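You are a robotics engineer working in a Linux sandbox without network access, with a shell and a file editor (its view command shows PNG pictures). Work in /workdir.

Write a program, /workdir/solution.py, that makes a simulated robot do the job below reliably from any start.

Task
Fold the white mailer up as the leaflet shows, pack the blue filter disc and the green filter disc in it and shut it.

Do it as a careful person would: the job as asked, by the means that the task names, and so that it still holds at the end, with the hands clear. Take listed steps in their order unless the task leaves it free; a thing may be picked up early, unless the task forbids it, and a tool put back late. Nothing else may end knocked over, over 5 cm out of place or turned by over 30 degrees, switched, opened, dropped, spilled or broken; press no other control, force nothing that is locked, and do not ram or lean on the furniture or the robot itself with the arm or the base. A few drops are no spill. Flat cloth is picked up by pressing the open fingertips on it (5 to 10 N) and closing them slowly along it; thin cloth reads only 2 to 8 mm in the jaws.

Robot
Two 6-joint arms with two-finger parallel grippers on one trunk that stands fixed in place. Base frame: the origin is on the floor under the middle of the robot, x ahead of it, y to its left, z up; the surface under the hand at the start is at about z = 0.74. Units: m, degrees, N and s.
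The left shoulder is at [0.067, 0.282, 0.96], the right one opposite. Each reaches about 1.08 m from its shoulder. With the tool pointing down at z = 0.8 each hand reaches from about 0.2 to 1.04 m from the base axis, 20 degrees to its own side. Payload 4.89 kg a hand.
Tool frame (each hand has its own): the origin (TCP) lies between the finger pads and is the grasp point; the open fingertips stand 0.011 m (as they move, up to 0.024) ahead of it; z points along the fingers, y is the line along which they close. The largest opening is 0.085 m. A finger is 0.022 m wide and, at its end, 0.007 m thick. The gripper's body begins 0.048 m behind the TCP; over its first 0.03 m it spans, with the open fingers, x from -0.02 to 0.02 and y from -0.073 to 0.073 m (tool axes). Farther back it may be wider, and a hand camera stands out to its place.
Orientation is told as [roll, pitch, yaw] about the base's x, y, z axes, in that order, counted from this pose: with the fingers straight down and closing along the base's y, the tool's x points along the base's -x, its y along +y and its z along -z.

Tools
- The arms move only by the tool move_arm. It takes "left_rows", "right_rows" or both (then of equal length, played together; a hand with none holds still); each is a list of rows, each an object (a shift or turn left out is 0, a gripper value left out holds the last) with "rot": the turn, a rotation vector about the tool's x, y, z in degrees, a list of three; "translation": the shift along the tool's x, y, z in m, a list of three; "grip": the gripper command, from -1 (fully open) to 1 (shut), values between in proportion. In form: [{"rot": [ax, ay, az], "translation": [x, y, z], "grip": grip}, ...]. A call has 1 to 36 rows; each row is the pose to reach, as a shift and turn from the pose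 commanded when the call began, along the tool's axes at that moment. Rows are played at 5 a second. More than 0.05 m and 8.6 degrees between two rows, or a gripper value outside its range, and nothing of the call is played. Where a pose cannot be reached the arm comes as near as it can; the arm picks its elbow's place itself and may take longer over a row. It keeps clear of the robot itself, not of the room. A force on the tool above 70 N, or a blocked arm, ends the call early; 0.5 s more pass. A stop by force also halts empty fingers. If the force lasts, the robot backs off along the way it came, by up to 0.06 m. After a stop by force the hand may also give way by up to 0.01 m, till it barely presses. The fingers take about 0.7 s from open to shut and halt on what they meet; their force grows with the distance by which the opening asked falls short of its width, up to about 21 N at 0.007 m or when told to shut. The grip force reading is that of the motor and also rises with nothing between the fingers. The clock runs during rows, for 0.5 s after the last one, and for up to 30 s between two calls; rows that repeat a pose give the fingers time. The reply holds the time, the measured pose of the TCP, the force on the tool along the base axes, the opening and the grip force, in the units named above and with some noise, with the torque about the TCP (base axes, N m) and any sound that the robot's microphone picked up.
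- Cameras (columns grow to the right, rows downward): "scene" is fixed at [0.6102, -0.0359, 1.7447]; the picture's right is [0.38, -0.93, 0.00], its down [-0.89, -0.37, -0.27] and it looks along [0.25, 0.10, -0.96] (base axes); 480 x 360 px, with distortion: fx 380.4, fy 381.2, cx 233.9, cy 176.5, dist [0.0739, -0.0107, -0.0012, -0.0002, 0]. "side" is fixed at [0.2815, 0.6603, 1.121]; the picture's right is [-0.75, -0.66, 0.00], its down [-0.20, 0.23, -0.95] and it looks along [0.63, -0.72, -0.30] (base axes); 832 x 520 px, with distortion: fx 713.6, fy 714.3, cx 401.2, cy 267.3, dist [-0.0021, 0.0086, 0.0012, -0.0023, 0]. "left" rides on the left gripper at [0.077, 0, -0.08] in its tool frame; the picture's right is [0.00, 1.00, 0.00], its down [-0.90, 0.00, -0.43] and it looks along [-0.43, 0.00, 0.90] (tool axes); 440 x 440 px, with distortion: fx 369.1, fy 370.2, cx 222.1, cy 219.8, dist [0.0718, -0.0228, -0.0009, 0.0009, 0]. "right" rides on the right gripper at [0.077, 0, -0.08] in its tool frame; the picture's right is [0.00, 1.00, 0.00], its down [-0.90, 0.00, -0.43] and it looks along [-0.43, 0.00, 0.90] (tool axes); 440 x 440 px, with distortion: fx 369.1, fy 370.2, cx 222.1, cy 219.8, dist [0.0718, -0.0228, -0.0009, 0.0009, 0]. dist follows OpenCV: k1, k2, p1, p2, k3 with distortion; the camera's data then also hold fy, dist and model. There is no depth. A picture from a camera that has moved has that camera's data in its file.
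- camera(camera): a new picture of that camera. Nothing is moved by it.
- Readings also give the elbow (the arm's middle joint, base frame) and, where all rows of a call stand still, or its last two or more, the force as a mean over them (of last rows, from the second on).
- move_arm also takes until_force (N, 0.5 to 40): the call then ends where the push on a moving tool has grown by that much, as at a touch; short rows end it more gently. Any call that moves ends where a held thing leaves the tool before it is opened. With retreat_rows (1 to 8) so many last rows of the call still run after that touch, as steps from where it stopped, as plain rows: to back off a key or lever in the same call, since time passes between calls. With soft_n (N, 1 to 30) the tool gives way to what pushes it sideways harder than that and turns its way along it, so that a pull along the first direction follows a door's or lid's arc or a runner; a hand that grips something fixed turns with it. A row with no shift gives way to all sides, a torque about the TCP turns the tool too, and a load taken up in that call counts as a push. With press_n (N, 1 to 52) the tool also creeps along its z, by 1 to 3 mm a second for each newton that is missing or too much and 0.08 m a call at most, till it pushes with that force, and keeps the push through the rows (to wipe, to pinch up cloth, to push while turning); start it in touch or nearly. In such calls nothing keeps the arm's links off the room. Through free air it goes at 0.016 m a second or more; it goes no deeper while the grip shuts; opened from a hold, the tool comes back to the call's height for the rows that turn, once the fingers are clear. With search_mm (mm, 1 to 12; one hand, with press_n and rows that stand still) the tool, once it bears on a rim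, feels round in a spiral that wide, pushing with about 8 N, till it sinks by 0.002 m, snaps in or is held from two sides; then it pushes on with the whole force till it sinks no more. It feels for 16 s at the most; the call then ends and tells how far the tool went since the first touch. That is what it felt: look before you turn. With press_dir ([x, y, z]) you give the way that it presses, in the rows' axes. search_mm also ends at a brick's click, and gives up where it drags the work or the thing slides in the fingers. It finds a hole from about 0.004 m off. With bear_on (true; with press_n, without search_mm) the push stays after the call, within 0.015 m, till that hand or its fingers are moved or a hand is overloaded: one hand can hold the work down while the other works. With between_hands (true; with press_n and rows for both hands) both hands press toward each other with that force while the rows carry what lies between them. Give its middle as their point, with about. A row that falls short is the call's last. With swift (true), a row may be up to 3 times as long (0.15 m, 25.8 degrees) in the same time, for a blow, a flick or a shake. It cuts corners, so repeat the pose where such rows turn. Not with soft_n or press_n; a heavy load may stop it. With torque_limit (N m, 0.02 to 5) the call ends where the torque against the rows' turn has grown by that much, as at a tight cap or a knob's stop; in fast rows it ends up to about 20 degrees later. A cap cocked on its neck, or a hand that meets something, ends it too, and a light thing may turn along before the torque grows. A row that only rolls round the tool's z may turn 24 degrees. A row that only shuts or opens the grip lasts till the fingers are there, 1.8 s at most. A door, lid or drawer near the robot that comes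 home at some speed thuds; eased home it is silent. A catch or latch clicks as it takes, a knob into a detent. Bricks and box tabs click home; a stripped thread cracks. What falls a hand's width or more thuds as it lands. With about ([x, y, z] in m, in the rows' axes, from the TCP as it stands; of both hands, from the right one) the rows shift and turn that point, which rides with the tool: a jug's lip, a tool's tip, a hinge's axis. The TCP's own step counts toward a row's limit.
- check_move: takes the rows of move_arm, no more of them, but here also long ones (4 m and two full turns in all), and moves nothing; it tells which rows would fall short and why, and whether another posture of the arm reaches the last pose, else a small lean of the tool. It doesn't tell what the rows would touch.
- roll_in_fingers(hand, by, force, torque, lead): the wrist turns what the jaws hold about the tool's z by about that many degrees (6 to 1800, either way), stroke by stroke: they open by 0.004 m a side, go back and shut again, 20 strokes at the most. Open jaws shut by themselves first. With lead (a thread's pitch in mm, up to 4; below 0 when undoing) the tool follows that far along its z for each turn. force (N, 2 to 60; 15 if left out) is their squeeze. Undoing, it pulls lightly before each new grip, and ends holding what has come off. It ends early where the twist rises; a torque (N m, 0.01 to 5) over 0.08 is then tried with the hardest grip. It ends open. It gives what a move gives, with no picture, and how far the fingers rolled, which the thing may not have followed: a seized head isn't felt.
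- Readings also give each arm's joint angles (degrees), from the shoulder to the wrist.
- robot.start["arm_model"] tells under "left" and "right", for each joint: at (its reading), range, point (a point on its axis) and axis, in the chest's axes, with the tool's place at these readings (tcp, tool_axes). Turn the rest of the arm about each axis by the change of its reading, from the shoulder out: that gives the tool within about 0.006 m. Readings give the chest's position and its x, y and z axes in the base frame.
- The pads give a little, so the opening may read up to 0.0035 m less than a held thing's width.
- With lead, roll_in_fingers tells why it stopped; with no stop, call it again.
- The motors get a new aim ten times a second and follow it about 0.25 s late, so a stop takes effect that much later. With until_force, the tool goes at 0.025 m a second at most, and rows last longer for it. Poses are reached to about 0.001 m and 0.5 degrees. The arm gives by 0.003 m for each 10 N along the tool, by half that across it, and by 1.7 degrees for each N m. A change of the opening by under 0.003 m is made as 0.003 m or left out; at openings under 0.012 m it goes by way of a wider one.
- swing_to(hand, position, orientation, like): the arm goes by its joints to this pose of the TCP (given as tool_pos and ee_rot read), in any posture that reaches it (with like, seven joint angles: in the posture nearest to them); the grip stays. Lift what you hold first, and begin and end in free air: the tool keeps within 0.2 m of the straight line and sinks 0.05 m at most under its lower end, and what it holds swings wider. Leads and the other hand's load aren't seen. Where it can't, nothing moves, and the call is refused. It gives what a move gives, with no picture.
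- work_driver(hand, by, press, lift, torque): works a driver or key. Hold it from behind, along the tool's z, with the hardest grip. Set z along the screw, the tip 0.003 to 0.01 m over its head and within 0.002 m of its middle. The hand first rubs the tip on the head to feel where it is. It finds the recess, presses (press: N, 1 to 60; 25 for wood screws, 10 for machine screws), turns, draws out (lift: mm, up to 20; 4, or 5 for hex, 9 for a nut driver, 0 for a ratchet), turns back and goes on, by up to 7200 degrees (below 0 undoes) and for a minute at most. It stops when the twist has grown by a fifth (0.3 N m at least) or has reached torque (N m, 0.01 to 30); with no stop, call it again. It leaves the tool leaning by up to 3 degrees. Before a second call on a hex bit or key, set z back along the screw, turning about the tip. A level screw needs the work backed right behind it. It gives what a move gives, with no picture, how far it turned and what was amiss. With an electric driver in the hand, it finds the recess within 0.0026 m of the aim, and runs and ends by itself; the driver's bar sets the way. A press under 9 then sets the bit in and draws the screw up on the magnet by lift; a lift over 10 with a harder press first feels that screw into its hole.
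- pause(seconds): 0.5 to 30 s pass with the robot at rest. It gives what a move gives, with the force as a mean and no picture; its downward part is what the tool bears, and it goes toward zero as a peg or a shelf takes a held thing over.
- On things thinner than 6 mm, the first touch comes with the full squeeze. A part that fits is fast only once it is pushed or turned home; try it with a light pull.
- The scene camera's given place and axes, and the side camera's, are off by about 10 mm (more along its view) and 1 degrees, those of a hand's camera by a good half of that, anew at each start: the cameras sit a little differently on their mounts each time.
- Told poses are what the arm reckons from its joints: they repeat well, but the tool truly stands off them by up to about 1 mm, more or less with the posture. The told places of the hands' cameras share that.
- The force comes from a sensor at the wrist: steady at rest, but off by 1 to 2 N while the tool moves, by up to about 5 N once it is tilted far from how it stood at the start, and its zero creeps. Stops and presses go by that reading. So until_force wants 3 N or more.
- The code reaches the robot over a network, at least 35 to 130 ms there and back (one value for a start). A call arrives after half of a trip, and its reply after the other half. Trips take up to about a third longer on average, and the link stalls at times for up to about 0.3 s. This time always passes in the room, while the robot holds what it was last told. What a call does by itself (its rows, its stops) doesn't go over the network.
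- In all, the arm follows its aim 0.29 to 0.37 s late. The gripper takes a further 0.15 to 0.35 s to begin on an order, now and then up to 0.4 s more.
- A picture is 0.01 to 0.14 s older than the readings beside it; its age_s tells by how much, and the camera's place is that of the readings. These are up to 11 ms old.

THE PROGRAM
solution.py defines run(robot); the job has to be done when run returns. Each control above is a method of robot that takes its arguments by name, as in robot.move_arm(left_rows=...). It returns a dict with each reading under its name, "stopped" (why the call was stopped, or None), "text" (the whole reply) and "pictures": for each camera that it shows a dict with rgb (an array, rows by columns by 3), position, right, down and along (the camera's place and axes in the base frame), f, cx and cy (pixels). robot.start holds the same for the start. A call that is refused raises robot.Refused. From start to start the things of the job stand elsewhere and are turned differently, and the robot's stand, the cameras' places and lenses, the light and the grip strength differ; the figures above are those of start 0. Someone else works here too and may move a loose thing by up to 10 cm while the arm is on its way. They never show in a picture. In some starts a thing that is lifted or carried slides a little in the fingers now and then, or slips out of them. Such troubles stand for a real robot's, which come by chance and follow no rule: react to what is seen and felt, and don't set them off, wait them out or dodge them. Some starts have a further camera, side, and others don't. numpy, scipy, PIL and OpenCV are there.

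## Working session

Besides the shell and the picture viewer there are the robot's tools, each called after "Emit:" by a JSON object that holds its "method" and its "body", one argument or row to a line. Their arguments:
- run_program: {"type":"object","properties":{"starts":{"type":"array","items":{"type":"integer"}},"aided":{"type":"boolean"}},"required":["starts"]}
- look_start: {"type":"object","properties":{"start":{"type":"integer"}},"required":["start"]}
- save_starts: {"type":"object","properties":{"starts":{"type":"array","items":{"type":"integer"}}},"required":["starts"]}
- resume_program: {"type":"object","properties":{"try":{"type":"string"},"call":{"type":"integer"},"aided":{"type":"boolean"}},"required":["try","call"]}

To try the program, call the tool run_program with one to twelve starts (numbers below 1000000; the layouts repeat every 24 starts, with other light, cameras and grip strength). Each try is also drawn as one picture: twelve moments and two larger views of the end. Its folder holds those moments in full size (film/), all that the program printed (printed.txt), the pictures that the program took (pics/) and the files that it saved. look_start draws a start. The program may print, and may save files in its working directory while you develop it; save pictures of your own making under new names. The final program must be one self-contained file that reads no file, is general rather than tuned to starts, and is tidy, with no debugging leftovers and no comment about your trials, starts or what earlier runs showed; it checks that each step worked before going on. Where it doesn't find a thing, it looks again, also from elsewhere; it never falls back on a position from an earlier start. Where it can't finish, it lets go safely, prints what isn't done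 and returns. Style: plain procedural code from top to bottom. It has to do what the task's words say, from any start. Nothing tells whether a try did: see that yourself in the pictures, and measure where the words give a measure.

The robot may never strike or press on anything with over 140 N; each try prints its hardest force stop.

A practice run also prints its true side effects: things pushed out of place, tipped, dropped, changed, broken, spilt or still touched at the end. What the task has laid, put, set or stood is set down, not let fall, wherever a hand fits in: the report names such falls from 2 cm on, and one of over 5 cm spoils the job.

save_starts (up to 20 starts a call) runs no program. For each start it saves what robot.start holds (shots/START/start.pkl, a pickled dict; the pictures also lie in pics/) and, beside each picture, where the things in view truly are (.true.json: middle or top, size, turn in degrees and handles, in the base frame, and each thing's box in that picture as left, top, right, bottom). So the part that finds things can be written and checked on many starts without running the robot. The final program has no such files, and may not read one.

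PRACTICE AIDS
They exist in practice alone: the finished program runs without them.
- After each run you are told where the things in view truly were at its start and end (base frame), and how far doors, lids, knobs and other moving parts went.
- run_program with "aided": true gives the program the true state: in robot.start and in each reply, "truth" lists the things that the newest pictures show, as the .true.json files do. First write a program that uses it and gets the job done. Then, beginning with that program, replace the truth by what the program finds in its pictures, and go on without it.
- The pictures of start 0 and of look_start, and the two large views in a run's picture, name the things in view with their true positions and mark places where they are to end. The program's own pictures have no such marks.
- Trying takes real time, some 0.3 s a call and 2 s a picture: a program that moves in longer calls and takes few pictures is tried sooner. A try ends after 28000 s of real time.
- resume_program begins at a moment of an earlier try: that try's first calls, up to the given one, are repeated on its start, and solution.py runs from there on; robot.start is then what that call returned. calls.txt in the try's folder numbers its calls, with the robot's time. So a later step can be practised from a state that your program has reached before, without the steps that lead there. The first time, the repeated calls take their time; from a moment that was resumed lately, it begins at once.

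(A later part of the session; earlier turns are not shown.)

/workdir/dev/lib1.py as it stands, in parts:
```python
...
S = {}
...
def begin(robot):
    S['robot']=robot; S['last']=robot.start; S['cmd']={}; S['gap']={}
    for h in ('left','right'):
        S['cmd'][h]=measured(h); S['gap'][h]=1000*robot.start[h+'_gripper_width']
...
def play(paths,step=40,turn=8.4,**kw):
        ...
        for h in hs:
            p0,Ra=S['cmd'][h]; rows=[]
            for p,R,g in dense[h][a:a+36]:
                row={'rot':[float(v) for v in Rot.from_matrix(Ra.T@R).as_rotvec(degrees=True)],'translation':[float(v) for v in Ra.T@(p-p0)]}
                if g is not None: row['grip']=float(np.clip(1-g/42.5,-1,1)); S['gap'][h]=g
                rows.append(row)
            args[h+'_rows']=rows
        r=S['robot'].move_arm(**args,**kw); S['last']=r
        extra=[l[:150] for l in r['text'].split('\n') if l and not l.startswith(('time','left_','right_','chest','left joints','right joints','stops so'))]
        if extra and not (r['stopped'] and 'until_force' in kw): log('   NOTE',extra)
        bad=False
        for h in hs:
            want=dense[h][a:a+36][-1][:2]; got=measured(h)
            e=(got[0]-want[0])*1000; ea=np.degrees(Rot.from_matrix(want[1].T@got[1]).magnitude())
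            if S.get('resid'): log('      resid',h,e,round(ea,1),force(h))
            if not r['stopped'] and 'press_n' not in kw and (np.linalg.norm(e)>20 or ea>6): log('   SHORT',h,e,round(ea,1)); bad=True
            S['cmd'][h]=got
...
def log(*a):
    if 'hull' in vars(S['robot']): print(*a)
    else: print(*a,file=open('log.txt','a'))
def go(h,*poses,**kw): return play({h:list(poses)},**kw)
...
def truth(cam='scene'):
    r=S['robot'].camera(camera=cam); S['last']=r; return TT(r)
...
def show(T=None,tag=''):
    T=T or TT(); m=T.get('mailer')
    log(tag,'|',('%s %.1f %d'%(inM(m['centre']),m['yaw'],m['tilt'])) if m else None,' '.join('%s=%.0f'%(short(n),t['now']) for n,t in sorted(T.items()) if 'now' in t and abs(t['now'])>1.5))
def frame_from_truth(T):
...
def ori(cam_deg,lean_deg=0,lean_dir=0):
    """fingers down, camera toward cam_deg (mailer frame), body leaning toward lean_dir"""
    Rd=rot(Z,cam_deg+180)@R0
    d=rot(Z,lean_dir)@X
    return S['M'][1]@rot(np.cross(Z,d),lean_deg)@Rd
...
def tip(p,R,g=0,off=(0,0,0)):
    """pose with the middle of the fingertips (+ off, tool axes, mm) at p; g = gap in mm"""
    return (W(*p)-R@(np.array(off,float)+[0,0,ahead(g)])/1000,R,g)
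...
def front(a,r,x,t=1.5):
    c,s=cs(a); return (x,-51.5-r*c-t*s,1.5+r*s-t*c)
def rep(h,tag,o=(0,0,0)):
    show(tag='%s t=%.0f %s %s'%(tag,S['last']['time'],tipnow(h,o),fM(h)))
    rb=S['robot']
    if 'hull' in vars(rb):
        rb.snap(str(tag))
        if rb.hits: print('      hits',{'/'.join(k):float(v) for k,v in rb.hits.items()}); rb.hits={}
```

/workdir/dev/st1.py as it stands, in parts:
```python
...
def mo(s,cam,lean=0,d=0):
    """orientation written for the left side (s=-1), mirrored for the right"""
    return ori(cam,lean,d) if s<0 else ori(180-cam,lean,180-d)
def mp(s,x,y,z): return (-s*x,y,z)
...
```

Emit:
{"method": "run_program", "body": {
  "starts": [4],
  "aided": true
}}

```text
start 4: the program ran to its end; ended at 189 s after 83 calls; force stops 2, the hardest at 98 N; side effects: return box right back ear is still touched; return box right side is still touched; return box right inner is still touched; return box front is still touched; return box right roll is still touched; picture: runs/018_start4/film.png
truly, at the start (base frame, m): white mailer middle [0.731, 0.006, 0.741], turned -87.0 degrees; blue filter disc middle [0.762, 0.321, 0.749], turned 98.0 degrees; white mailer inside top [0.735, 0.006, 0.743], turned -87.0 degrees; green filter disc middle [0.957, -0.314, 0.749], turned -62.0 degrees; white mailer left inner wall middle [0.722, 0.19, 0.741], turned to -0.0 degrees (shut 90.0, open 0.0); white mailer left wall top middle [0.724, 0.156, 0.741], turned to -0.0 degrees (shut 90.0, open 0.0); white mailer left front ear middle [0.645, 0.105, 0.741], turned to -0.0 degrees (shut 90.0, open 0.0); white mailer left outer wall middle [0.726, 0.121, 0.741], turned to -0.0 degrees (shut 90.0, open 0.0); white mailer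 left back ear middle [0.808, 0.113, 0.741], turned to 0.0 degrees (shut 90.0, open 0.0); white mailer right inner wall middle [0.74, -0.177, 0.741], turned to -0.0 degrees (shut 90.0, open 0.0); white mailer right wall top middle [0.739, -0.143, 0.741], turned to -0.0 degrees (shut 90.0, open 0.0); white mailer front wall middle [0.649, 0.002, 0.741], turned to 0.0 degrees (shut 90.0, open 0.0); white mailer right front ear middle [0.655, -0.1, 0.741], turned to -0.0 degrees (shut 90.0, open 0.0); white mailer right outer wall middle [0.737, -0.109, 0.741], turned to -0.0 degrees (shut 90.0, open 0.0); white mailer left lid wing middle [0.891, 0.109, 0.741], turned to 0.0 degrees (shut 90.0, open 0.0); white mailer back wall middle [0.814, 0.01, 0.741], turned to -0.0 degrees (shut 90.0, open 0.0)
truly, at the end (base frame, m): white mailer middle [0.561, 0.021, 0.825], turned -3.0 degrees; blue filter disc middle [0.762, 0.321, 0.749], turned 98.0 degrees; white mailer inside top [0.562, 0.026, 0.824], turned -3.0 degrees; green filter disc middle [0.957, -0.314, 0.749], turned -62.0 degrees; white mailer right front ear middle [0.636, 0.001, 0.888], turned to 89.6 degrees (shut 90.0, open 0.0); white mailer right inner wall middle [0.637, 0.038, 0.859], turned to 121.3 degrees (shut 90.0, open 0.0); white mailer right outer wall middle [0.644, 0.035, 0.856], turned to 90.1 degrees (shut 90.0, open 0.0); white mailer right wall top middle [0.64, 0.055, 0.883], turned to 58.2 degrees (shut 90.0, open 0.0); white mailer right back ear middle [0.645, 0.085, 0.827], turned to 89.6 degrees (shut 90.0, open 0.0); white mailer right lid wing middle [0.668, 0.157, 0.777], turned to -0.8 degrees (shut 90.0, open 0.0); white mailer front wall middle [0.555, -0.016, 0.886], turned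 to 60.9 degrees (shut 90.0, open 0.0); white mailer back wall middle [0.567, 0.094, 0.799], turned to 43.2 degrees (shut 90.0, open 0.0); white mailer lid middle [0.573, 0.163, 0.77], turned to -48.1 degrees (shut 90.0, open 0.0); white mailer tuck flap middle [0.578, 0.224, 0.754], turned to 75.2 degrees (shut 90.0, open 0.0); white mailer left front ear middle [0.471, 0.01, 0.877], turned to 75.4 degrees (shut 90.0, open 0.0); white mailer left back ear middle [0.475, 0.096, 0.812], turned to 60.1 degrees (shut 90.0, open 0.0)
truly, parts that move: white mailer left inner wall turns from 90 (shut) to 0 (open) degrees: -0 at the start, -0 to -0 on the way, -0 at the end; white mailer left wall top turns from 90 (shut) to 0 (open) degrees: -0 at the start, -0 to -0 on the way, -0 at the end; white mailer left front ear turns from 90 (shut) to 0 (open) degrees: -0 at the start, -0 to 166.4 on the way, 75.4 at the end; white mailer left outer wall turns from 90 (shut) to 0 (open) degrees: -0 at the start, -0 to 0.1 on the way, 0 at the end; white mailer left back ear turns from 90 (shut) to 0 (open) degrees: 0 at the start, 0 to 94.8 on the way, 60.1 at the end; white mailer right inner wall turns from 90 (shut) to 0 (open) degrees: -0 at the start, -0 to 123.7 on the way, 121.3 at the end; white mailer right wall top turns from 90 (shut) to 0 (open) degrees: -0 at the start, -0 to 62.7 on the way, 58.2 at the end; white mailer front wall turns from 90 (shut) to 0 (open) degrees: 0 at the start, -1.2 to 117.8 on the way, 60.9 at the end
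```

```bash
cd /workdir/runs; cat 018_start4/log.txt | cut -c1-200 | head -130
```

```text
      resid left [-0.6 -0.6  0.4] 0.2 [0.9 0.5 0.2]
      resid left [-64.3   0.1  -0.3] 0.5 [-0.6  0.8 -0.3]
edge left [620.6 330.1 -12.5] [-0.6  0.8 -0.3] 5.7
      resid left [-4.   0.1  0. ] 0.1 [-10.4   0.2   1.3]
  push 620.6 [-10.4   0.2   1.3]
      resid left [ 2.7 -0.5  0.2] 0.5 [ 0.8  0.3 -0.3]
at [731.3   6.1 -87.2]
stroke [(-1, 'back'), (1, 'front')] [731.3   6.1 -87.2] [648.6  70.  -90. ] 0.042
      resid left [ 0.2  1.  -1.4] 0.7 [-0.5  0.1  0.5]
      resid right [-0.7 -0.2 -0.3] 0.3 [ 0.1 -1.8 -0.3]
      resid left [1.3 0.4 0.5] 0.6 [ 0.1  0.2 -0.1]
      resid right [0.6 0.3 0.4] 0.3 [ 0.3 -0.1  0.9]
      resid left [-0.3  0.3  0.1] 0.3 [1.8 1.7 0.3]
      resid right [-0.6 -0.7 -0.6] 0.4 [-1.3 -2.4 -0.2]
caged t=16 [-104.4   30.3    5.4] [-1.7  1.8  0.3] | [-0.   0.4  1. ] -90.0 0 
    [-1.7  1.8  0.3] [ 2.4 -1.3 -0.2]
      resid left [ 0.3 -1.3 -0.7] 0.2 [-0.1 -0.1 -0.3]
      resid right [0.2 0.1 0.8] 0.4 [-0.8  0.5 -1.6]
at [648.9  70.  -90. ]
      resid right [-0.4  0.1 -0.9] 0.2 [-0.6  0.3 -0.3]
      resid left [0.  0.3 0.9] 0.2 [ 2.8 -0.1  0.1]
      resid right [ 0.7 -0.2 -0.1] 0.2 [ 0.   0.7 -0.2]
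seesaw t=23 [  0.3 -81.3 -14.1] [-0.7  0.  -0.2] | [-0.  -2.9 10. ] -90.0 18 
      resid left [-0.4  0.6 -1. ] 0.3 [3.  0.1 0. ]
under t=25 [-48.6 235.6  10.9] [-0.1  3.   0. ] | [-0.  -3.9  9. ] -90.0 17 
      resid right [0.1 0.1 0.5] 0.2 [ 0.4  0.6 -0.7]
      resid right [0.  0.3 0.2] 0.3 [ 0.5 -1.   1. ]
      resid right [-0.3  0.  -3.4] 2.1 [-0.1 -2.9 35.9]
hold t=30 [-0.6 -7.9  2.5] [ 2.9 -0.1 35.9] | [ 3.  -5.9  1. ] -94.0 0 BW=6 L=5
      resid left [-0.6  1.1 -0.5] 0.4 [3.4 0.1 0.7]
110 t=34 [-49.   12.7 182.3] [-0.1  3.4  0.7] | [ 3.  -5.9  1. ] -94.0 0 BW=100 L=9 TF=2
      resid left [0.7 0.2 0.2] 0.2 [4.1 0.2 1. ]
130 t=37 [-45.2  29.   44.9] [-0.2  4.1  1. ] | [ 2.  -5.9  1. ] -94.0 0 BW=128 L=2
      resid left [-0.3  0.3 -0.5] 0.4 [ 1.4 -0.3 -0.4]
off t=39 [-165.3   71.6  119.6] [ 0.3  1.4 -0.4] | [ 2.  -5.9  1. ] -94.0 0 BW=60
      resid right [  4.7   0.6 -12.3] 2.2 [-0.3  0.2 -1.1]
at [634.6  67.2 -93.8]
      resid left [-0.  -0.3 -0.4] 0.2 [ 0.1 -0.2 -0.3]
      resid right [-0.7 -0.5 -0.1] 0.3 [-0.6 -0.6 -0.4]
      resid right [ 0.2  0.2 -0.7] 0.4 [-8.4 -3.1 30.4]
hold t=52 [45.2 24.6  6.3] [ 3.7 -8.2 30.4] | [0.2 0.4 1. ] -94.0 0 BW=59
      resid left [-0.3 -0.1  0.1] 0.2 [ 2.1  1.6 -0.6]
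under t=56 [ -44.8 -108.2  -29.9] [-1.7  2.  -0.6] | [0.2 0.4 1. ] -94.0 0 BW=59
      resid left [-1.1 -0.5  0.4] 0.4 [-0.3  1.8 -0.5]
90 t=58 [-44.5 -65.5  47.9] [-1.8 -0.4 -0.5] | [-1.   3.3  1. ] -95.0 0 BW=58 FW=80
      resid left [-1.9  0.1  5.2] 0.8 [-7.8  3.4  9.4]
130 t=61 [-44.9 -25.2  43.4] [-2.9 -8.   9.4] | [-1.2  6.3  1. ] -97.0 0 BW=58 FW=118
      resid left [ 3.1 -0.1 -4.4] 0.4 [ 2.8  1.2 -0.7]
off t=64 [ -60.2 -117.    85.5] [-1.4  2.7 -0.7] | [-1.2  6.3  1. ] -98.0 0 BW=58 FW=118
      resid right [ -0.5   0.1 -16.3] 0.4 [ 0.3 -0.1 -0.7]
at [640.   68.2 -97.7]
      resid left [ 1.3 -0.5 -0.8] 0.3 [ 0.  -0.1  0.4]
      resid right [ 1.1 -0.   0.2] 0.3 [-0.2 -1.4  0. ]
      resid right [ 0.1 -0.3 -2.9] 0.5 [-6.6 -3.2 29.9]
hold t=73 [44.9  1.1  4.4] [ 4.1 -6.1 29.9] | [0.2 0.  1. ] -98.0 0 BW=58 FW=65
      resid left [-0.4 -0.4  0.8] 0.1 [ 0.7 -0.4  0.3]
behind t=76 [-119.6 -135.4   20.8] [0.3 0.7 0.3] | [-0.9  0.9  1. ] -98.0 0 BW=58 FW=65
      resid left [0.4 0.4 0.2] 0.1 [0.  1.3 0.8]
60 t=78 [-98.5 -61.7  12.1] [-1.3 -0.2  0.8] | [-0.9  0.9  1. ] -98.0 0 BW=58 FW=81 LFE=76
      resid left [-0.6  0.  -0.5] 0.1 [0.9 1.2 0.7]
130 t=80 [-66.  -60.6  11.4] [-1.3  0.7  0.7] | [-0.9  0.9  1. ] -98.0 0 BW=58 FW=68 LFE=138
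      resid left [0.3 0.1 0.1] 0.5 [ 0.5 -0.9  0.3]
hem t=83 [-62.1 -52.5  15.1] [0.8 0.6 0.3] | [-0.9  0.9  1. ] -98.0 0 BW=58 FW=81 LFE=166
      resid left [1.2 0.3 0.1] 0.3 [ 0.4 -0.5 -0.3]
off t=85 [-70.4 -58.9  95.1] [ 0.4  0.5 -0.3] | [-0.9  0.9  1. ] -98.0 0 BW=58 FW=58 LFE=92
      resid left [ 0.4 -0.3 -0.6] 0.6 [ 1.8 -0.1  0.2]
behind t=88 [-112.9   95.3   21.3] [-0.1  1.8  0.2] | [-0.9  0.9  1. ] -98.0 0 BW=58 FW=58
      resid left [-0.3 -0.3  0.7] 0.5 [4.  0.4 0. ]
50 t=90 [-107.6   29.8   16.8] [-0.9  3.9  0. ] | [-0.9  0.9  1. ] -98.0 0 BW=81 FW=58 LBE=60 LFE=92
      resid left [-0.3 -0.1 -0.8] 0.4 [ 1.3  0.8 -0.2]
110 t=92 [-61.9  17.7  11.2] [-1.   1.2 -0.2] | [-0.9  0.9  1. ] -98.0 0 BW=50 FW=59 LBE=95 LFE=92
      resid left [-0.5  0.   0.2] 0.1 [ 1.3  0.8 -0.1]
150 t=93 [-52.   32.5  10.2] [-1.   1.2 -0.1] | [-0.9  0.9  1. ] -98.0 0 BW=50 FW=59 LBE=61 LFE=92
      resid left [ 0.7  0.8 -0.3] 0.1 [ 1.2  0.1 -0.5]
off t=96 [-60.9   5.7  99.7] [-0.3  1.2 -0.5] | [-0.9  0.9  1. ] -98.0 0 BW=50 FW=59 LBE=61 LFE=92
      resid right [ -1.6   1.2 -14.4] 0.5 [-0.1 -0.9 -0.9]
at [640.8  68.4 -97.7]
      resid right [-0.6  0.1  1. ] 0.3 [-0.3  1.5  0.1]
      resid left [ 0.4 -0.4  0. ] 0.2 [ 0.4 -0.5  1.3]
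      resid left [ 0.2 -0.2 -0.8] 0.1 [-7.2  0.4 31.3]
hold t=105 [-37.5   0.6   6.3] [ 0.6 -7.2 31.3] | [0.4 0.3 1. ] -98.0 0 BW=50 FW=59 LBE=61 LFE=92
      resid right [-0.7 -0.2 -0.1] 0.4 [-0.4 -0.5  0. ]
behind t=108 [ 120.4 -135.8   19.8] [ 0.5 -0.3  0. ] | [0.4 0.3 1. ] -98.0 0 BW=50 FW=59 LBE=61 LFE=92
      resid right [-0.7 -0.8  0.6] 0.1 [-1.2 -2.3  0.8]
60 t=110 [ 98.9 -62.6  12.6] [ 2.4 -0.9  0.8] | [0.4 0.3 1. ] -98.0 0 BW=50 FW=82 LBE=61 LFE=92 RFE=74
      resid right [0.2 0.3 0.3] 0.1 [-0.9 -1.8 -0.1]
130 t=111 [ 65.7 -59.8  12.3] [ 1.9 -0.6 -0.1] | [0.4 0.3 1. ] -98.0 0 BW=50 FW=68 LBE=61 LFE=92 RFE=136
      resid right [ 0.7  0.6 -0. ] 0.5 [ 0.4  0.7 -0.7]
hem t=118 [ 61.3 -52.4  15. ] [-0.7  0.3 -0.7] | [0.4 0.3 1. ] -98.0 0 BW=50 FW=81 LBE=61 LFE=92 RFE=166
      resid right [-0.  -0.2 -0.7] 0.4 [ 0.2 -0.5 -0.2]
off t=122 [ 70.2 -60.1  94.3] [ 0.5  0.3 -0.2] | [0.4 0.3 1. ] -98.0 0 BW=50 FW=59 LBE=61 LFE=92 RFE=97
      resid right [ 1.  -0.6  1.2] 0.2 [ 0.  -1.8 -0.4]
behind t=124 [113.5  96.1  23.2] [ 1.8  0.2 -0.4] | [0.4 0.3 1. ] -98.0 0 BW=51 FW=59 LBE=61 LFE=92 RBE=2 RFE=97
      resid right [-0.3  0.4 -0.6] 0.2 [ 1.4 -2.5  0. ]
50 t=126 [107.6  29.7  15.5] [2.3 1.7 0. ] | [0.4 0.3 1. ] -98.0 0 BW=81 FW=59 LBE=61 LFE=92 RBE=59 RFE=97
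      resid right [-0.1  1.  -0.6] 0.3 [-1.  -0.6 -1.3]
110 t=128 [61.  17.7 11.4] [ 0.7 -0.9 -1.3] | [0.4 0.3 1. ] -98.0 0 BW=51 FW=59 LBE=61 LFE=92 RBE=115 RFE=97
      resid right [ 0.4 -0.6 -0.3] 0.5 [-0.4  0.4 -1.3]
150 t=129 [52.6 33.3  9.7] [-0.3 -0.5 -1.3] | [0.4 0.3 1. ] -98.0 0 BW=43 FW=59 LBE=61 LFE=92 RBE=62 RFE=97
      resid right [-0.9 -0.   0. ] 0.5 [-1.   0.9 -1.4]
off t=132 [ 60.1   4.3 100.1] [-0.8 -1.1 -1.4] | [0.4 0.3 1. ] -98.0 0 BW=43 FW=59 LBE=61 LFE=92 RBE=62 RFE=97
      resid right [-0.3 -0.1  0.7] 0.2 [-4.6  0.1 -0.4]
under t=135 [195.1  -4.5 -23.4] [ 0.5 -4.6 -0.4] | [-1.4  6.1  1. ] -94.0 0 BW=44 FW=59 LBE=61 LFE=92 RBE=62 RFE=97 ROW=3
      resid right [-0.2  0.3 -0.5] 0.5 [-0.6 -0.3 -2.1]
up t=137 [191.9 -25.2  21.6] [ 0.4 -0.6 -2.1] | [-1.4  6.1  1. ] -94.0 0 BW=44 FW=59 LBE=61 LFE=92 RBE=62 RFE=97 RIW=4 ROW=16 RWT=5
      resid right [0.2 0.2 0.6] 0.1 [-0.4 -0.2 -0.9]
90 t=139 [ 92.  -24.9 110.1] [ 0.3 -0.4 -0.9] | [-1.6  7.1  1. ] -93.0 0 BW=44 FW=59 LBE=61 LFE=92 RBE=89 RFE=97 RIW=5 ROW=89 RWT=6
      resid right [ 0.2 -0.  -0.2] 0.4 [-0.4 -1.4  0.2]
45 t=141 [ 54.9 -11.7 103.9] [ 1.4 -0.2  0.2] | [-1.6  7.1  1. ] -93.0 0 BW=45 FW=59 LBE=61 LFE=92 RBE=108 RFE=117 RIW=11 ROW=102 RWT=13
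      resid right [-0.7 -0.3  0.6] 0.1 [-2.5  0.5  2.8]
90 t=143 [60.8 -0.6 72.6] [-0.2 -2.5  2.8] | [-1.6  7.1  1. ] -93.0 0 BW=44 FW=58 LBE=61 LFE=92 RBE=106 RFE=113 RIW=12 ROW=101 RWT=63
      resid right [-0.6  1.5  2.5] 0.6 [-3.6  4.3  7.2]
120 t=144 [69.1 -1.  57.5] [-3.8 -4.1  7.2] | [-1.6  7.1  1. ] -93.0 0 BW=44 FW=57 LBE=61 LFE=92 RBE=107 RFE=117 RIW=44 ROW=102 RWT=54
      resid right [ 1.6 -0.5 -0.7] 0.4 [0.7 4.5 6.6]
140 t=146 [71.3  1.8 24.4] [-4.6  0.1  6.6] | [-0.6  7.2  1. ] -93.0 0 BW=44 FW=54 LBE=61 LFE=92 RBE=88 RFE=88 RIW=106 ROW=88 RWT=40
      resid right [ 1.2  3.7 10. ] 1.4 [-1.   9.6 24.1]
hem t=148 [75.8  1.  28. ] [-9.4 -2.3 24.1] | [-0.6  7.2  1. ] -93.0 0 BW=44 FW=55 LBE=61 LFE=92 RBE=89 RFE=89 RIW=117 ROW=89 RWT=47
   NOTE ['stopped in row 6 (left hand): the force on the tool passed its limit at 70 N (the readings are from after the stop); the commanded pose is now the mea']
      resid right [  8.7  -2.3 -82.5] 0.8 [-0.1  1.1  0.7]
off t=150 [81.2 -1.2 17.5] [-1.1 -0.2  0.7] | [12.4  8.   2. ] -93.0 0 BW=44 FW=56 LBE=61 LFE=75 RBE=88 RFE=88 RIW=109 ROW=88 RWT=40
      resid left [1.6 0.1 0. ] 0.9 [ 1.1 -0.3  0.1]
at [646.8  54.2 -93.4]
      resid left [ 0.6 -0.8  1.3] 0.1 [ 0.2 -0.1  0.2]
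      resid right [3.3 0.4 8.7] 1.1 [ 5.6 -1.9 15.6]
      resid right [-0.1 -0.1 -0.2] 0.1 [ 1.4 -2.8 30.5]
hold t=162 [21.1  3.4 15.7] [ 2.7  1.6 30.5] | [  6.8 -77.5   1. ] -3.0 0 BW=42 FW=58 LBE=61 LFE=75 RBE=90 RFE=90 RIW=122 ROW=90 RWT=57
   NOTE ['stopped in row 12 (left hand): the force on the tool passed its limit at 98 N (the readings are from after the stop); the commanded pose is now the me']
      resid left [-47.1   6.6  19.8] 2.8 [1.6 5.7 1. ]
under t=165 [-197.7  -95.6   -4.3] [-5.8  1.3  1. ] | [ 23.4 -70.5  -5. ] 4.0 19 BW=43 FW=60 LFE=75 L=-85 RBE=90 RFE=90 RIW=118 ROW=90 RWT=54 TF=84
      resid left [ 0.6  1.3 -1. ] 0.8 [ 1.6  5.  -0.7]
```

View /workdir/runs/018_start4/film.png

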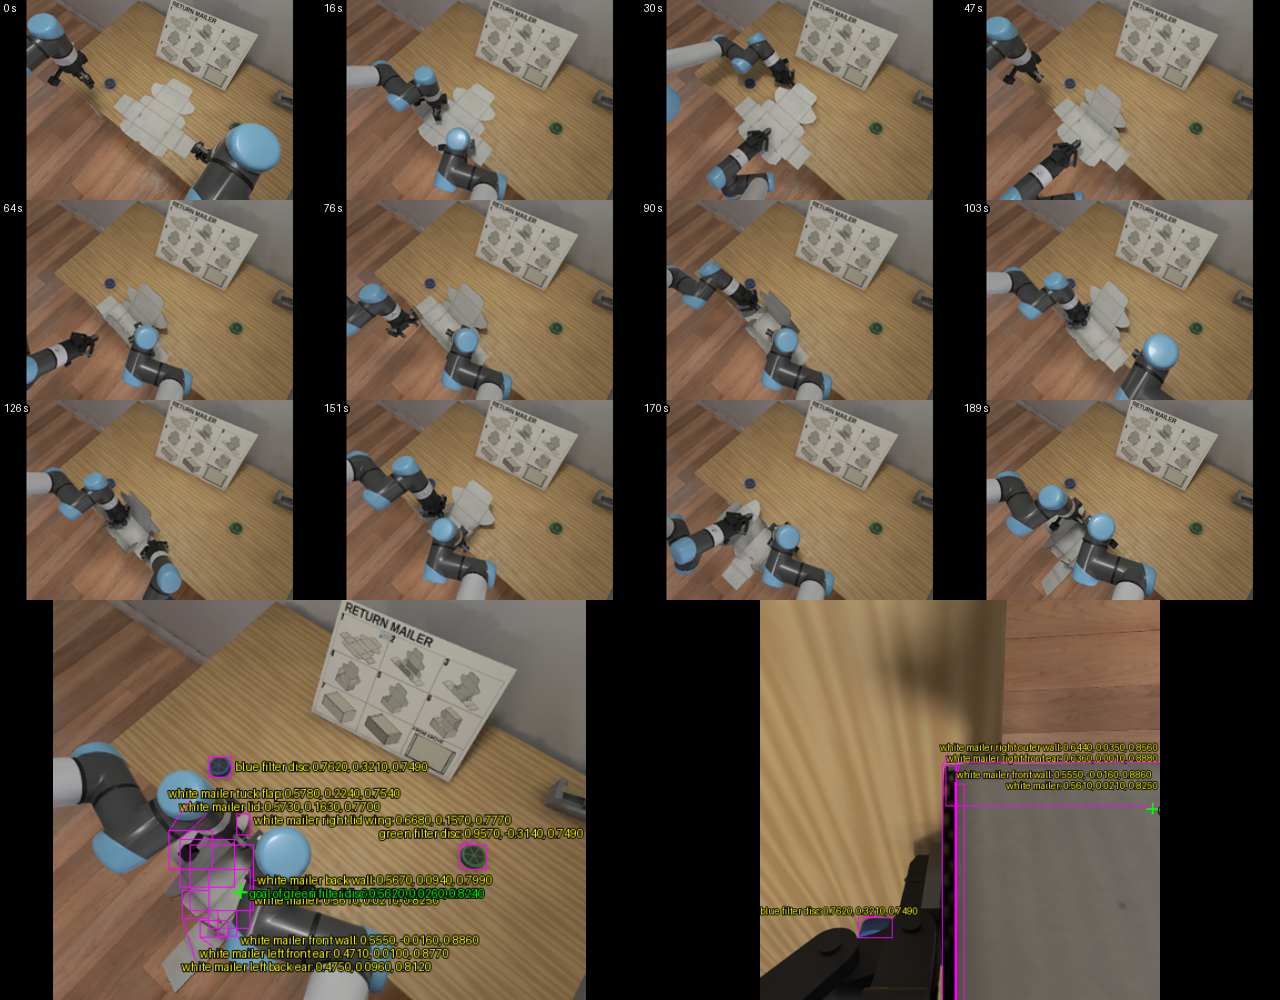

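```bash
cd /workdir/runs; grep -v resid 018_start4/log.txt | tail -12 | cut -c1-220; grep -il click */*.txt; cat 018_start4/calls.txt | awk '{printf "%s:%s ", $1,$2}'; python3 - <<'EOF'
import json
T=json.load(open('/workdir/shots/4/pics/000_scene.true.json'))
T=T if isinstance(T,list) else T.get('things',T)
for t in T:
    if any(k in t['name'] for k in ('front ear','front wall','tuck','inside','left inner')) or t['name'] in('white mailer','white mailer lid'): print(t)
EOF
```

```text
under t=165 [-197.7  -95.6   -4.3] [-5.8  1.3  1. ] | [ 23.4 -70.5  -5. ] 4.0 19 BW=43 FW=60 LFE=75 L=-85 RBE=90 RFE=90 RIW=118 ROW=90 RWT=54 TF=84
up t=167 [-193.6  -24.5   21. ] [-5.1  1.3 -0.7] | [ 11.7 -75.2   8. ] -5.0 16 BW=43 FW=60 LFE=75 L=-108 RBE=90 RFE=90 RIW=120 ROW=90 RWT=55 TF=90
90 t=170 [-91.1 -23.9 108.3] [-2.5  3.2 -0.2] | [ 11.7 -76.2   9. ] -4.0 16 BW=43 FW=60 LBE=60 L=-61 RBE=90 RFE=90 RIW=120 ROW=90 RWT=55 TF=76
45 t=171 [-55.8 -12.1 104. ] [-1.3  2.1 -0.5] | [ 11.7 -76.2   9. ] -4.0 16 BW=43 FW=60 LBE=60 LFE=75 L=-61 RBE=90 RFE=90 RIW=120 ROW=90 RWT=55 TF=76
90 t=173 [-59.5  -0.5  74. ] [ 0.  -1.9  4.4] | [ 13.9 -79.1  10. ] -4.0 4 BW=43 FW=60 LBE=60 LFE=75 L=-59 RBE=90 RFE=90 RIW=121 ROW=90 RWT=58 TF=76
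120 t=175 [-70.5   0.4  55.8] [ 0.2 -0.2  5.1] | [ 14.9 -79.1   8. ] -3.0 5 BW=43 FW=60 LBE=60 LFE=75 L=-59 RBE=90 RFE=90 RIW=121 ROW=90 RWT=58 TF=76
140 t=178 [-70.5   2.5  38.9] [-6.7 -2.3 34.9] | [ 16. -81.   6.] -3.0 7 BW=43 FW=60 LBE=60 LFE=75 L=-58 RBE=90 RFE=90 RIW=121 ROW=90 RWT=59 TF=76
hem t=184 [-76.5   2.4  28.6] [ 0.7 -1.3 52.6] | [ 16.1 -82.    7. ] -3.0 7 BW=43 FW=61 LBE=60 LFE=75 L=-57 RBE=90 RFE=90 RIW=120 ROW=90 RWT=60 TF=76
   SHORT left [ -4.1  -3.6 -26.9] 5.4
off t=187 [-78.2 -14.3  73.2] [ 0.1 -0.1  0.1] | [ 17.  -79.9   7. ] -2.0 11 BW=43 FW=61 LBE=60 LFE=75 L=-52 RBE=90 RFE=90 RIW=121 ROW=90 RWT=59 TF=76
at [561.3  22.2  -4.6]
end | [-0.3 -0.2 85. ] -3.0 36 BW=43 FW=61 LBE=60 LFE=75 L=-48 RBE=90 RFE=90 RIW=121 ROW=90 RWT=58 TF=75
1:2.3 2:5.7 3:6.8 4:8.5 5:8.6 6:10.9 7:12.7 8:16.2 9:17.7 10:17.8 11:21.7 12:23.2 13:24.9 14:26.4 15:28.1 16:30.0 17:33.6 18:37.1 19:39.4 20:41.1 21:41.3 22:46.9 23:50.4 24:52.3 25:55.6 26:58.5 27:60.6 28:63.6 29:64.5 30:64.6 31:67.8 32:70.7 33:72.6 34:76.3 35:78.4 36:79.7 37:82.9 38:85.4 39:87.9 40:89.8 41:92.0 42:93.3 43:95.6 44:96.9 45:97.0 46:99.3 47:102.7 48:104.6 49:107.9 50:110.0 51:111.4 52:118.3 53:121.5 54:124.0 55:125.9 56:128.1 57:129.4 58:131.7 59:134.6 60:136.7 61:139.0 62:140.9 63:142.6 64:143.9 65:145.6 66:147.9 67:149.5 68:150.8 69:150.9 70:155.1 71:159.8 72:161.7 73:164.7 74:167.2 75:169.5 76:171.4 77:173.2 78:175.3 79:177.6 80:184.5 81:187.0 82:189.0 83:189.1 {'name': 'white mailer', 'centre': [0.731, 0.006, 0.741], 'size': [0.166, 0.103, 0.003], 'yaw': -87.0, 'tilt': 0, 'foot_top_z': [0.74, 0.743], 'box': [191, 192, 264, 257]}
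{'name': 'white mailer inside', 'top': [0.735, 0.006, 0.743], 'size': [0.122, 0.076], 'yaw': -87.0}
{'name': 'white mailer left inner wall', 'centre': [0.722, 0.19, 0.741], 'handles': [[0.721, 0.213, 0.741]], 'moves': 'turns', 'axis': [1.0, 0.05, 0.0], 'pivot': [0.724, 0.159, 0.741], 'now': -0.0, 'shut_open': [90.0, 0.0], 'box': [156, 169, 194, 206]}
{'name': 'white mailer left front ear', 'centre': [0.645, 0.105, 0.741], 'handles': [[0.648, 0.122, 0.741]], 'moves': 'turns', 'axis': [1.0, 0.05, 0.0], 'pivot': [0.644, 0.082, 0.741], 'now': -0.0, 'shut_open': [90.0, 0.0], 'box': [167, 213, 191, 239]}
{'name': 'white mailer front wall', 'centre': [0.649, 0.002, 0.741], 'moves': 'turns', 'axis': [-0.05, 1.0, 0.0], 'pivot': [0.68, 0.004, 0.741], 'now': 0.0, 'shut_open': [90.0, 0.0], 'box': [177, 221, 240, 277]}
{'name': 'white mailer right front ear', 'centre': [0.655, -0.1, 0.741], 'handles': [[0.66, -0.117, 0.741]], 'moves': 'turns', 'axis': [-1.0, -0.05, 0.0], 'pivot': [0.652, -0.078, 0.741], 'now': -0.0, 'shut_open': [90.0, 0.0], 'box': [227, 257, 253, 282]}
```

```bash
cd /workdir/dev; cat > r4.py <<'EOF'
def run(robot):
    begin(robot); T=truth(); frame_from_truth(T); S['edge']=.6206; h=Rr; s=1; S['gap'][h]=62
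    R=mo(s,-90,8,-90); show(T,'start')
    for x,z,g in ((-74,27,50),(-77,27,38),(-79,27,26),(-80,27,20),(-80,27,16),(-80,27,12),(-80,27,8)):
        r=go(h,tip(mp(s,x,0,z),R,g)); rep(h,'hem %d'%g); log([l for l in r['text'].split('\n') if not l.startswith(('left_','right_','chest'))],r['right_gripper_width'])
    log(r.keys())
    go(h,*[tip(mp(s,-80,0,27),R,40)]*4); rep(h,'open'); go(h,tip(mp(s,-80,0,100),R,40)); rep(h,'up')
    go(h,tip((80,0,100),R,0),tip((80,0,80),R,0))
    for z in (70,66,63,60):
        r=go(h,tip((80,0,z),R,0)); rep(h,'top %d'%z); log([l for l in r['text'].split('\n') if not l.startswith(('left_','right_','chest'))])
    go(h,tip((80,0,110),R,0)); rep(h,'up')
    R=ori(-90,30,-90)
    go(h,tip((50,-130,110),R,0),tip((50,-120,40),R,0))
    for a in (60,70,80,86,90,94,98):
        r=go(h,tip(front(a,44,50,12),R,0)); rep(h,'fw %d'%a); log([l for l in r['text'].split('\n') if not l.startswith(('left_','right_','chest'))])
    go(h,tip((50,-120,40),R,0)); rep(h,'rel'); show(truth(),'end')
    print(open('log.txt').read()[-2400:])
EOF
cat lib1.py st1.py st0.py r4.py > ../solution.py
```

```text
(no output)
```

Emit:
{"method": "resume_program", "body": {
  "try": "018_start4",
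  "call": 65,
  "aided": true
}}

```text
start 4: the program ran to its end; ended at 175 s after 26 calls; force stops 0; side effects: return box is still touched; picture: runs/019_start4/film.png
truly, at the start (base frame, m): white mailer middle [0.731, 0.006, 0.741], turned -87.0 degrees; blue filter disc middle [0.762, 0.321, 0.749], turned 98.0 degrees; white mailer inside top [0.735, 0.006, 0.743], turned -87.0 degrees; green filter disc middle [0.957, -0.314, 0.749], turned -62.0 degrees; white mailer left inner wall middle [0.722, 0.19, 0.741], turned to -0.0 degrees (shut 90.0, open 0.0); white mailer left wall top middle [0.724, 0.156, 0.741], turned to -0.0 degrees (shut 90.0, open 0.0); white mailer left front ear middle [0.645, 0.105, 0.741], turned to -0.0 degrees (shut 90.0, open 0.0); white mailer left outer wall middle [0.726, 0.121, 0.741], turned to -0.0 degrees (shut 90.0, open 0.0); white mailer left back ear middle [0.808, 0.113, 0.741], turned to 0.0 degrees (shut 90.0, open 0.0); white mailer right inner wall middle [0.74, -0.177, 0.741], turned to -0.0 degrees (shut 90.0, open 0.0); white mailer right wall top middle [0.739, -0.143, 0.741], turned to -0.0 degrees (shut 90.0, open 0.0); white mailer front wall middle [0.649, 0.002, 0.741], turned to 0.0 degrees (shut 90.0, open 0.0); white mailer right front ear middle [0.655, -0.1, 0.741], turned to -0.0 degrees (shut 90.0, open 0.0); white mailer right outer wall middle [0.737, -0.109, 0.741], turned to -0.0 degrees (shut 90.0, open 0.0); white mailer left lid wing middle [0.891, 0.109, 0.741], turned to 0.0 degrees (shut 90.0, open 0.0); white mailer back wall middle [0.814, 0.01, 0.741], turned to -0.0 degrees (shut 90.0, open 0.0)
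truly, at the end (base frame, m): white mailer middle [0.649, 0.064, 0.741], turned -92.0 degrees; blue filter disc middle [0.762, 0.321, 0.749], turned 98.0 degrees; white mailer inside top [0.653, 0.063, 0.743], turned -92.0 degrees; green filter disc middle [0.957, -0.314, 0.749], turned -62.0 degrees; white mailer left front ear middle [0.608, 0.148, 0.778], turned to 81.3 degrees (shut 90.0, open 0.0); white mailer left outer wall middle [0.653, 0.179, 0.742], turned to 0.4 degrees (shut 90.0, open 0.0); white mailer left back ear middle [0.711, 0.152, 0.777], turned to 60.8 degrees (shut 90.0, open 0.0); white mailer front wall middle [0.584, 0.066, 0.77], turned to 65.5 degrees (shut 90.0, open 0.0); white mailer back wall middle [0.723, 0.061, 0.763], turned to 43.6 degrees (shut 90.0, open 0.0); white mailer right front ear middle [0.603, -0.016, 0.778], turned to 88.1 degrees (shut 90.0, open 0.0); white mailer left wall top middle [0.654, 0.213, 0.742], turned to -0.0 degrees (shut 90.0, open 0.0); white mailer left inner wall middle [0.655, 0.247, 0.742], turned to -0.0 degrees (shut 90.0, open 0.0); white mailer right inner wall middle [0.646, -0.032, 0.813], turned to 70.7 degrees (shut 90.0, open 0.0); white mailer left lid wing middle [0.785, 0.154, 0.819], turned to 0.9 degrees (shut 90.0, open 0.0); white mailer right outer wall middle [0.645, -0.039, 0.767], turned to 52.4 degrees (shut 90.0, open 0.0); white mailer lid middle [0.782, 0.059, 0.819], turned to -0.1 degrees (shut 90.0, open 0.0)
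truly, parts that move: white mailer left inner wall turns from 90 (shut) to 0 (open) degrees: -0 at the start, -0 to -0 on the way, -0 at the end; white mailer left wall top turns from 90 (shut) to 0 (open) degrees: -0 at the start, -0 to -0 on the way, -0 at the end; white mailer left front ear turns from 90 (shut) to 0 (open) degrees: -0 at the start, -0 to 166.4 on the way, 81.3 at the end; white mailer left outer wall turns from 90 (shut) to 0 (open) degrees: -0 at the start, -0 to 1 on the way, 0.4 at the end; white mailer left back ear turns from 90 (shut) to 0 (open) degrees: 0 at the start, 0 to 94.8 on the way, 60.8 at the end; white mailer right inner wall turns from 90 (shut) to 0 (open) degrees: -0 at the start, -0 to 122.5 on the way, 70.7 at the end; white mailer right wall top turns from 90 (shut) to 0 (open) degrees: -0 at the start, -0 to 62.7 on the way, 28.6 at the end; white mailer front wall turns from 90 (shut) to 0 (open) degrees: 0 at the start, -1.2 to 117.8 on the way, 65.5 at the end
IW=81 ROW=56 RWT=34
['time: 162.3', "right joints allow a turn about the tool's z of: [140.0, -200.0]"]
top 63 t=163 [78.2 -0.5 69.9] [-2.4 -6.3 26.8] | [5.4 0.7 1. ] -92.0 0 BW=44 FW=59 LBE=61 LFE=81 RBE=62 RFE=88 RIW=86 ROW=56 RWT=29
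['time: 163.2', "right joints allow a turn about the tool's z of: [140.0, -200.0]"]
top 60 t=164 [78.3 -0.1 69.4] [ -4.5 -13.2  46.4] | [5.4 0.7 1. ] -92.0 0 BW=44 FW=59 LBE=61 LFE=81 RBE=63 RFE=88 RIW=91 ROW=57 RWT=24
['time: 164.1', "right joints allow a turn about the tool's z of: [140.0, -200.0]"]
   SHORT right [  1.6  -4.2 -22.8] 0.9
up t=165 [84.5  1.7 87.2] [ 0.2 -0.2 -0.7] | [5.4 0.7 1. ] -92.0 0 BW=44 FW=60 LBE=61 LFE=81 RBE=62 RFE=82 RIW=71 ROW=52 RWT=29
fw 60 t=168 [ 50.  -83.9  33.3] [-0.3 -0.8 -0.4] | [5.4 0.7 1. ] -92.0 0 BW=44 FW=60 LBE=61 LFE=81 RFE=82 RIW=71 ROW=52 RWT=29
['time: 168.1', "right joints allow a turn about the tool's z of: [130.0, -210.0]"]
fw 70 t=169 [ 49.5 -78.   38.6] [ 0.1 -1.4 -0.2] | [5.4 0.7 1. ] -92.0 0 BW=44 FW=68 LBE=61 LFE=81 RFE=82 RIW=71 ROW=52 RWT=29
['time: 169.0', "right joints allow a turn about the tool's z of: [140.0, -210.0]"]
fw 80 t=170 [ 50.4 -71.1  43.1] [-0.4 -2.  -0.8] | [5.4 0.7 1. ] -92.0 0 BW=44 FW=77 LBE=61 LFE=81 RFE=82 RIW=71 ROW=52 RWT=29
['time: 169.8', "right joints allow a turn about the tool's z of: [140.0, -210.0]"]
fw 86 t=171 [ 50.  -66.7  44.3] [-1.2 -2.3 -0.6] | [5.4 0.7 1. ] -92.0 0 BW=44 FW=83 LBE=61 LFE=81 RFE=82 RIW=71 ROW=52 RWT=29
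['time: 170.7', "right joints allow a turn about the tool's z of: [140.0, -210.0]"]
fw 90 t=172 [ 49.9 -63.   45.8] [-0.8 -1.8 -0.7] | [5.4 0.7 1. ] -92.0 0 BW=44 FW=87 LBE=61 LFE=81 RBE=62 RFE=84 RIW=71 ROW=52 RWT=29
['time: 171.7', "right joints allow a turn about the tool's z of: [140.0, -210.0]"]
fw 94 t=173 [ 50.2 -60.9  46.4] [ 0.7 -1.6 -1.1] | [5.4 0.7 1. ] -92.0 0 BW=44 FW=90 LBE=61 LFE=81 RBE=62 RFE=86 RIW=71 ROW=52 RWT=29
['time: 172.6', "right joints allow a turn about the tool's z of: [140.0, -210.0]"]
fw 98 t=174 [ 50.1 -57.1  46.8] [ 1.  -4.7 -0.7] | [4.3 1.6 1. ] -92.0 0 BW=44 FW=93 LBE=61 LFE=81 RBE=62 RFE=88 RIW=71 ROW=52 RWT=29
['time: 173.5', "right joints allow a turn about the tool's z of: [140.0, -210.0]"]
rel t=175 [  49.8 -119.    39.1] [-0.8  0.8 -0.7] | [4.3 1.6 1. ] -92.0 0 BW=44 FW=66 LBE=61 LFE=81 RFE=88 RIW=71 ROW=52
end | [4.3 1.6 1. ] -92.0 0 BW=44 FW=66 LBE=61 LFE=81 RFE=88 RIW=71 ROW=52
```

```bash
cd /workdir/runs; head -24 019_start4/log.txt | cut -c1-250; sed -i "s/'left joints','right joints','stops so'/'left joints','right joints','stops so'/" ../dev/lib1.py
```

```text
start | [0.4 0.4 1. ] -93.0 0 BW=44 FW=54 LBE=61 LFE=92 RBE=88 RFE=88 RIW=106 ROW=88 RWT=41
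hem 50 t=147 [72.2 -1.5 28.1] [-5.6 -4.9  7.8] | [0.4 0.4 1. ] -93.0 0 BW=44 FW=55 LBE=61 LFE=91 RBE=88 RFE=88 RIW=108 ROW=88 RWT=41
['time: 147.2', "right joints allow a turn about the tool's z of: [140.0, -200.0]"] 0.0533
hem 38 t=149 [76.4  0.5 28.8] [-6.9 -3.4 11.3] | [0.4 0.4 1. ] -93.0 0 BW=44 FW=55 LBE=61 LFE=91 RBE=88 RFE=88 RIW=109 ROW=88 RWT=42
['time: 148.7', "right joints allow a turn about the tool's z of: [140.0, -200.0]"] 0.0396
hem 26 t=150 [76.5  0.6 26. ] [-15.6  -0.7   8. ] | [1.4 0.5 1. ] -92.0 0 BW=44 FW=56 LBE=61 LFE=90 RBE=88 RFE=88 RIW=113 ROW=89 RWT=45
['time: 150.2', "right joints allow a turn about the tool's z of: [140.0, -200.0]"] 0.0289
hem 20 t=152 [79.9  0.5 24.1] [-17.9   0.6   4.3] | [5.4 0.7 1. ] -92.0 0 BW=44 FW=56 LBE=61 LFE=81 RBE=89 RFE=89 RIW=116 ROW=89 RWT=48
['time: 151.8', "right joints allow a turn about the tool's z of: [140.0, -200.0]"] 0.0211
hem 16 t=153 [81.4 -0.4 24.6] [-16.    2.4  -3. ] | [5.4 0.7 1. ] -92.0 0 BW=44 FW=57 LBE=61 LFE=81 RBE=89 RFE=89 RIW=116 ROW=89 RWT=50
['time: 153.4', "right joints allow a turn about the tool's z of: [140.0, -200.0]"] 0.0196
hem 12 t=155 [82.3 -0.6 24.7] [-8.5  2.  -5.9] | [5.4 0.7 2. ] -93.0 0 BW=44 FW=57 LBE=61 LFE=81 RBE=89 RFE=89 RIW=117 ROW=90 RWT=52
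['time: 155.3', "right joints allow a turn about the tool's z of: [140.0, -200.0]"] 0.0166
hem 8 t=157 [84.3 -0.2 27.3] [ 2.3 -0.7 -5.6] | [5.4 0.7 3. ] -92.0 1 BW=43 FW=58 LBE=61 LFE=81 RBE=90 RFE=90 RIW=122 ROW=90 RWT=54
['time: 156.8', "right joints allow a turn about the tool's z of: [140.0, -200.0]"] 0.0107
dict_keys(['stopped', 'text', 'time', 'left_tool_pos', 'left_ee_rot', 'left_wrist_force', 'left_still pressing with', 'left_wrist_torque', 'left_gripper_width', 'left_grasp_force', 'left_joint angles', 'left_elbow', 'right_tool_pos', 'right_ee_rot', 
open t=158 [78.6  0.8 30.4] [ 0.3 -0.9 -0.1] | [5.4 0.7 1. ] -92.0 0 BW=43 FW=58 LBE=61 LFE=81 RBE=88 RFE=88 RIW=105 ROW=88 RWT=43
up t=159 [ 79.8  -0.3 100.2] [ 0.5 -0.2 -0.6] | [5.4 0.7 1. ] -92.0 0 BW=44 FW=58 LBE=61 LFE=81 RBE=62 RFE=85 RIW=71 ROW=56 RWT=32
top 70 t=161 [80.3 -0.4 71. ] [-0.1 -2.5  5. ] | [5.4 0.7 1. ] -92.0 0 BW=44 FW=58 LBE=61 LFE=81 RBE=62 RFE=85 RIW=80 ROW=54 RWT=35
['time: 161.4', "right joints allow a turn about the tool's z of: [140.0, -200.0]"]
top 66 t=162 [78.6 -0.6 70.4] [-1.1 -3.1 13.9] | [5.4 0.7 1. ] -92.0 0 BW=44 FW=58 LBE=61 LFE=81 RBE=62 RFE=87 RIW=81 ROW=56 RWT=34
['time: 162.3', "right joints allow a turn about the tool's z of: [140.0, -200.0]"]
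top 63 t=163 [78.2 -0.5 69.9] [-2.4 -6.3 26.8] | [5.4 0.7 1. ] -92.0 0 BW=44 FW=59 LBE=61 LFE=81 RBE=62 RFE=88 RIW=86 ROW=56 RWT=29
['time: 163.2', "right joints allow a turn about the tool's z of: [140.0, -200.0]"]
```

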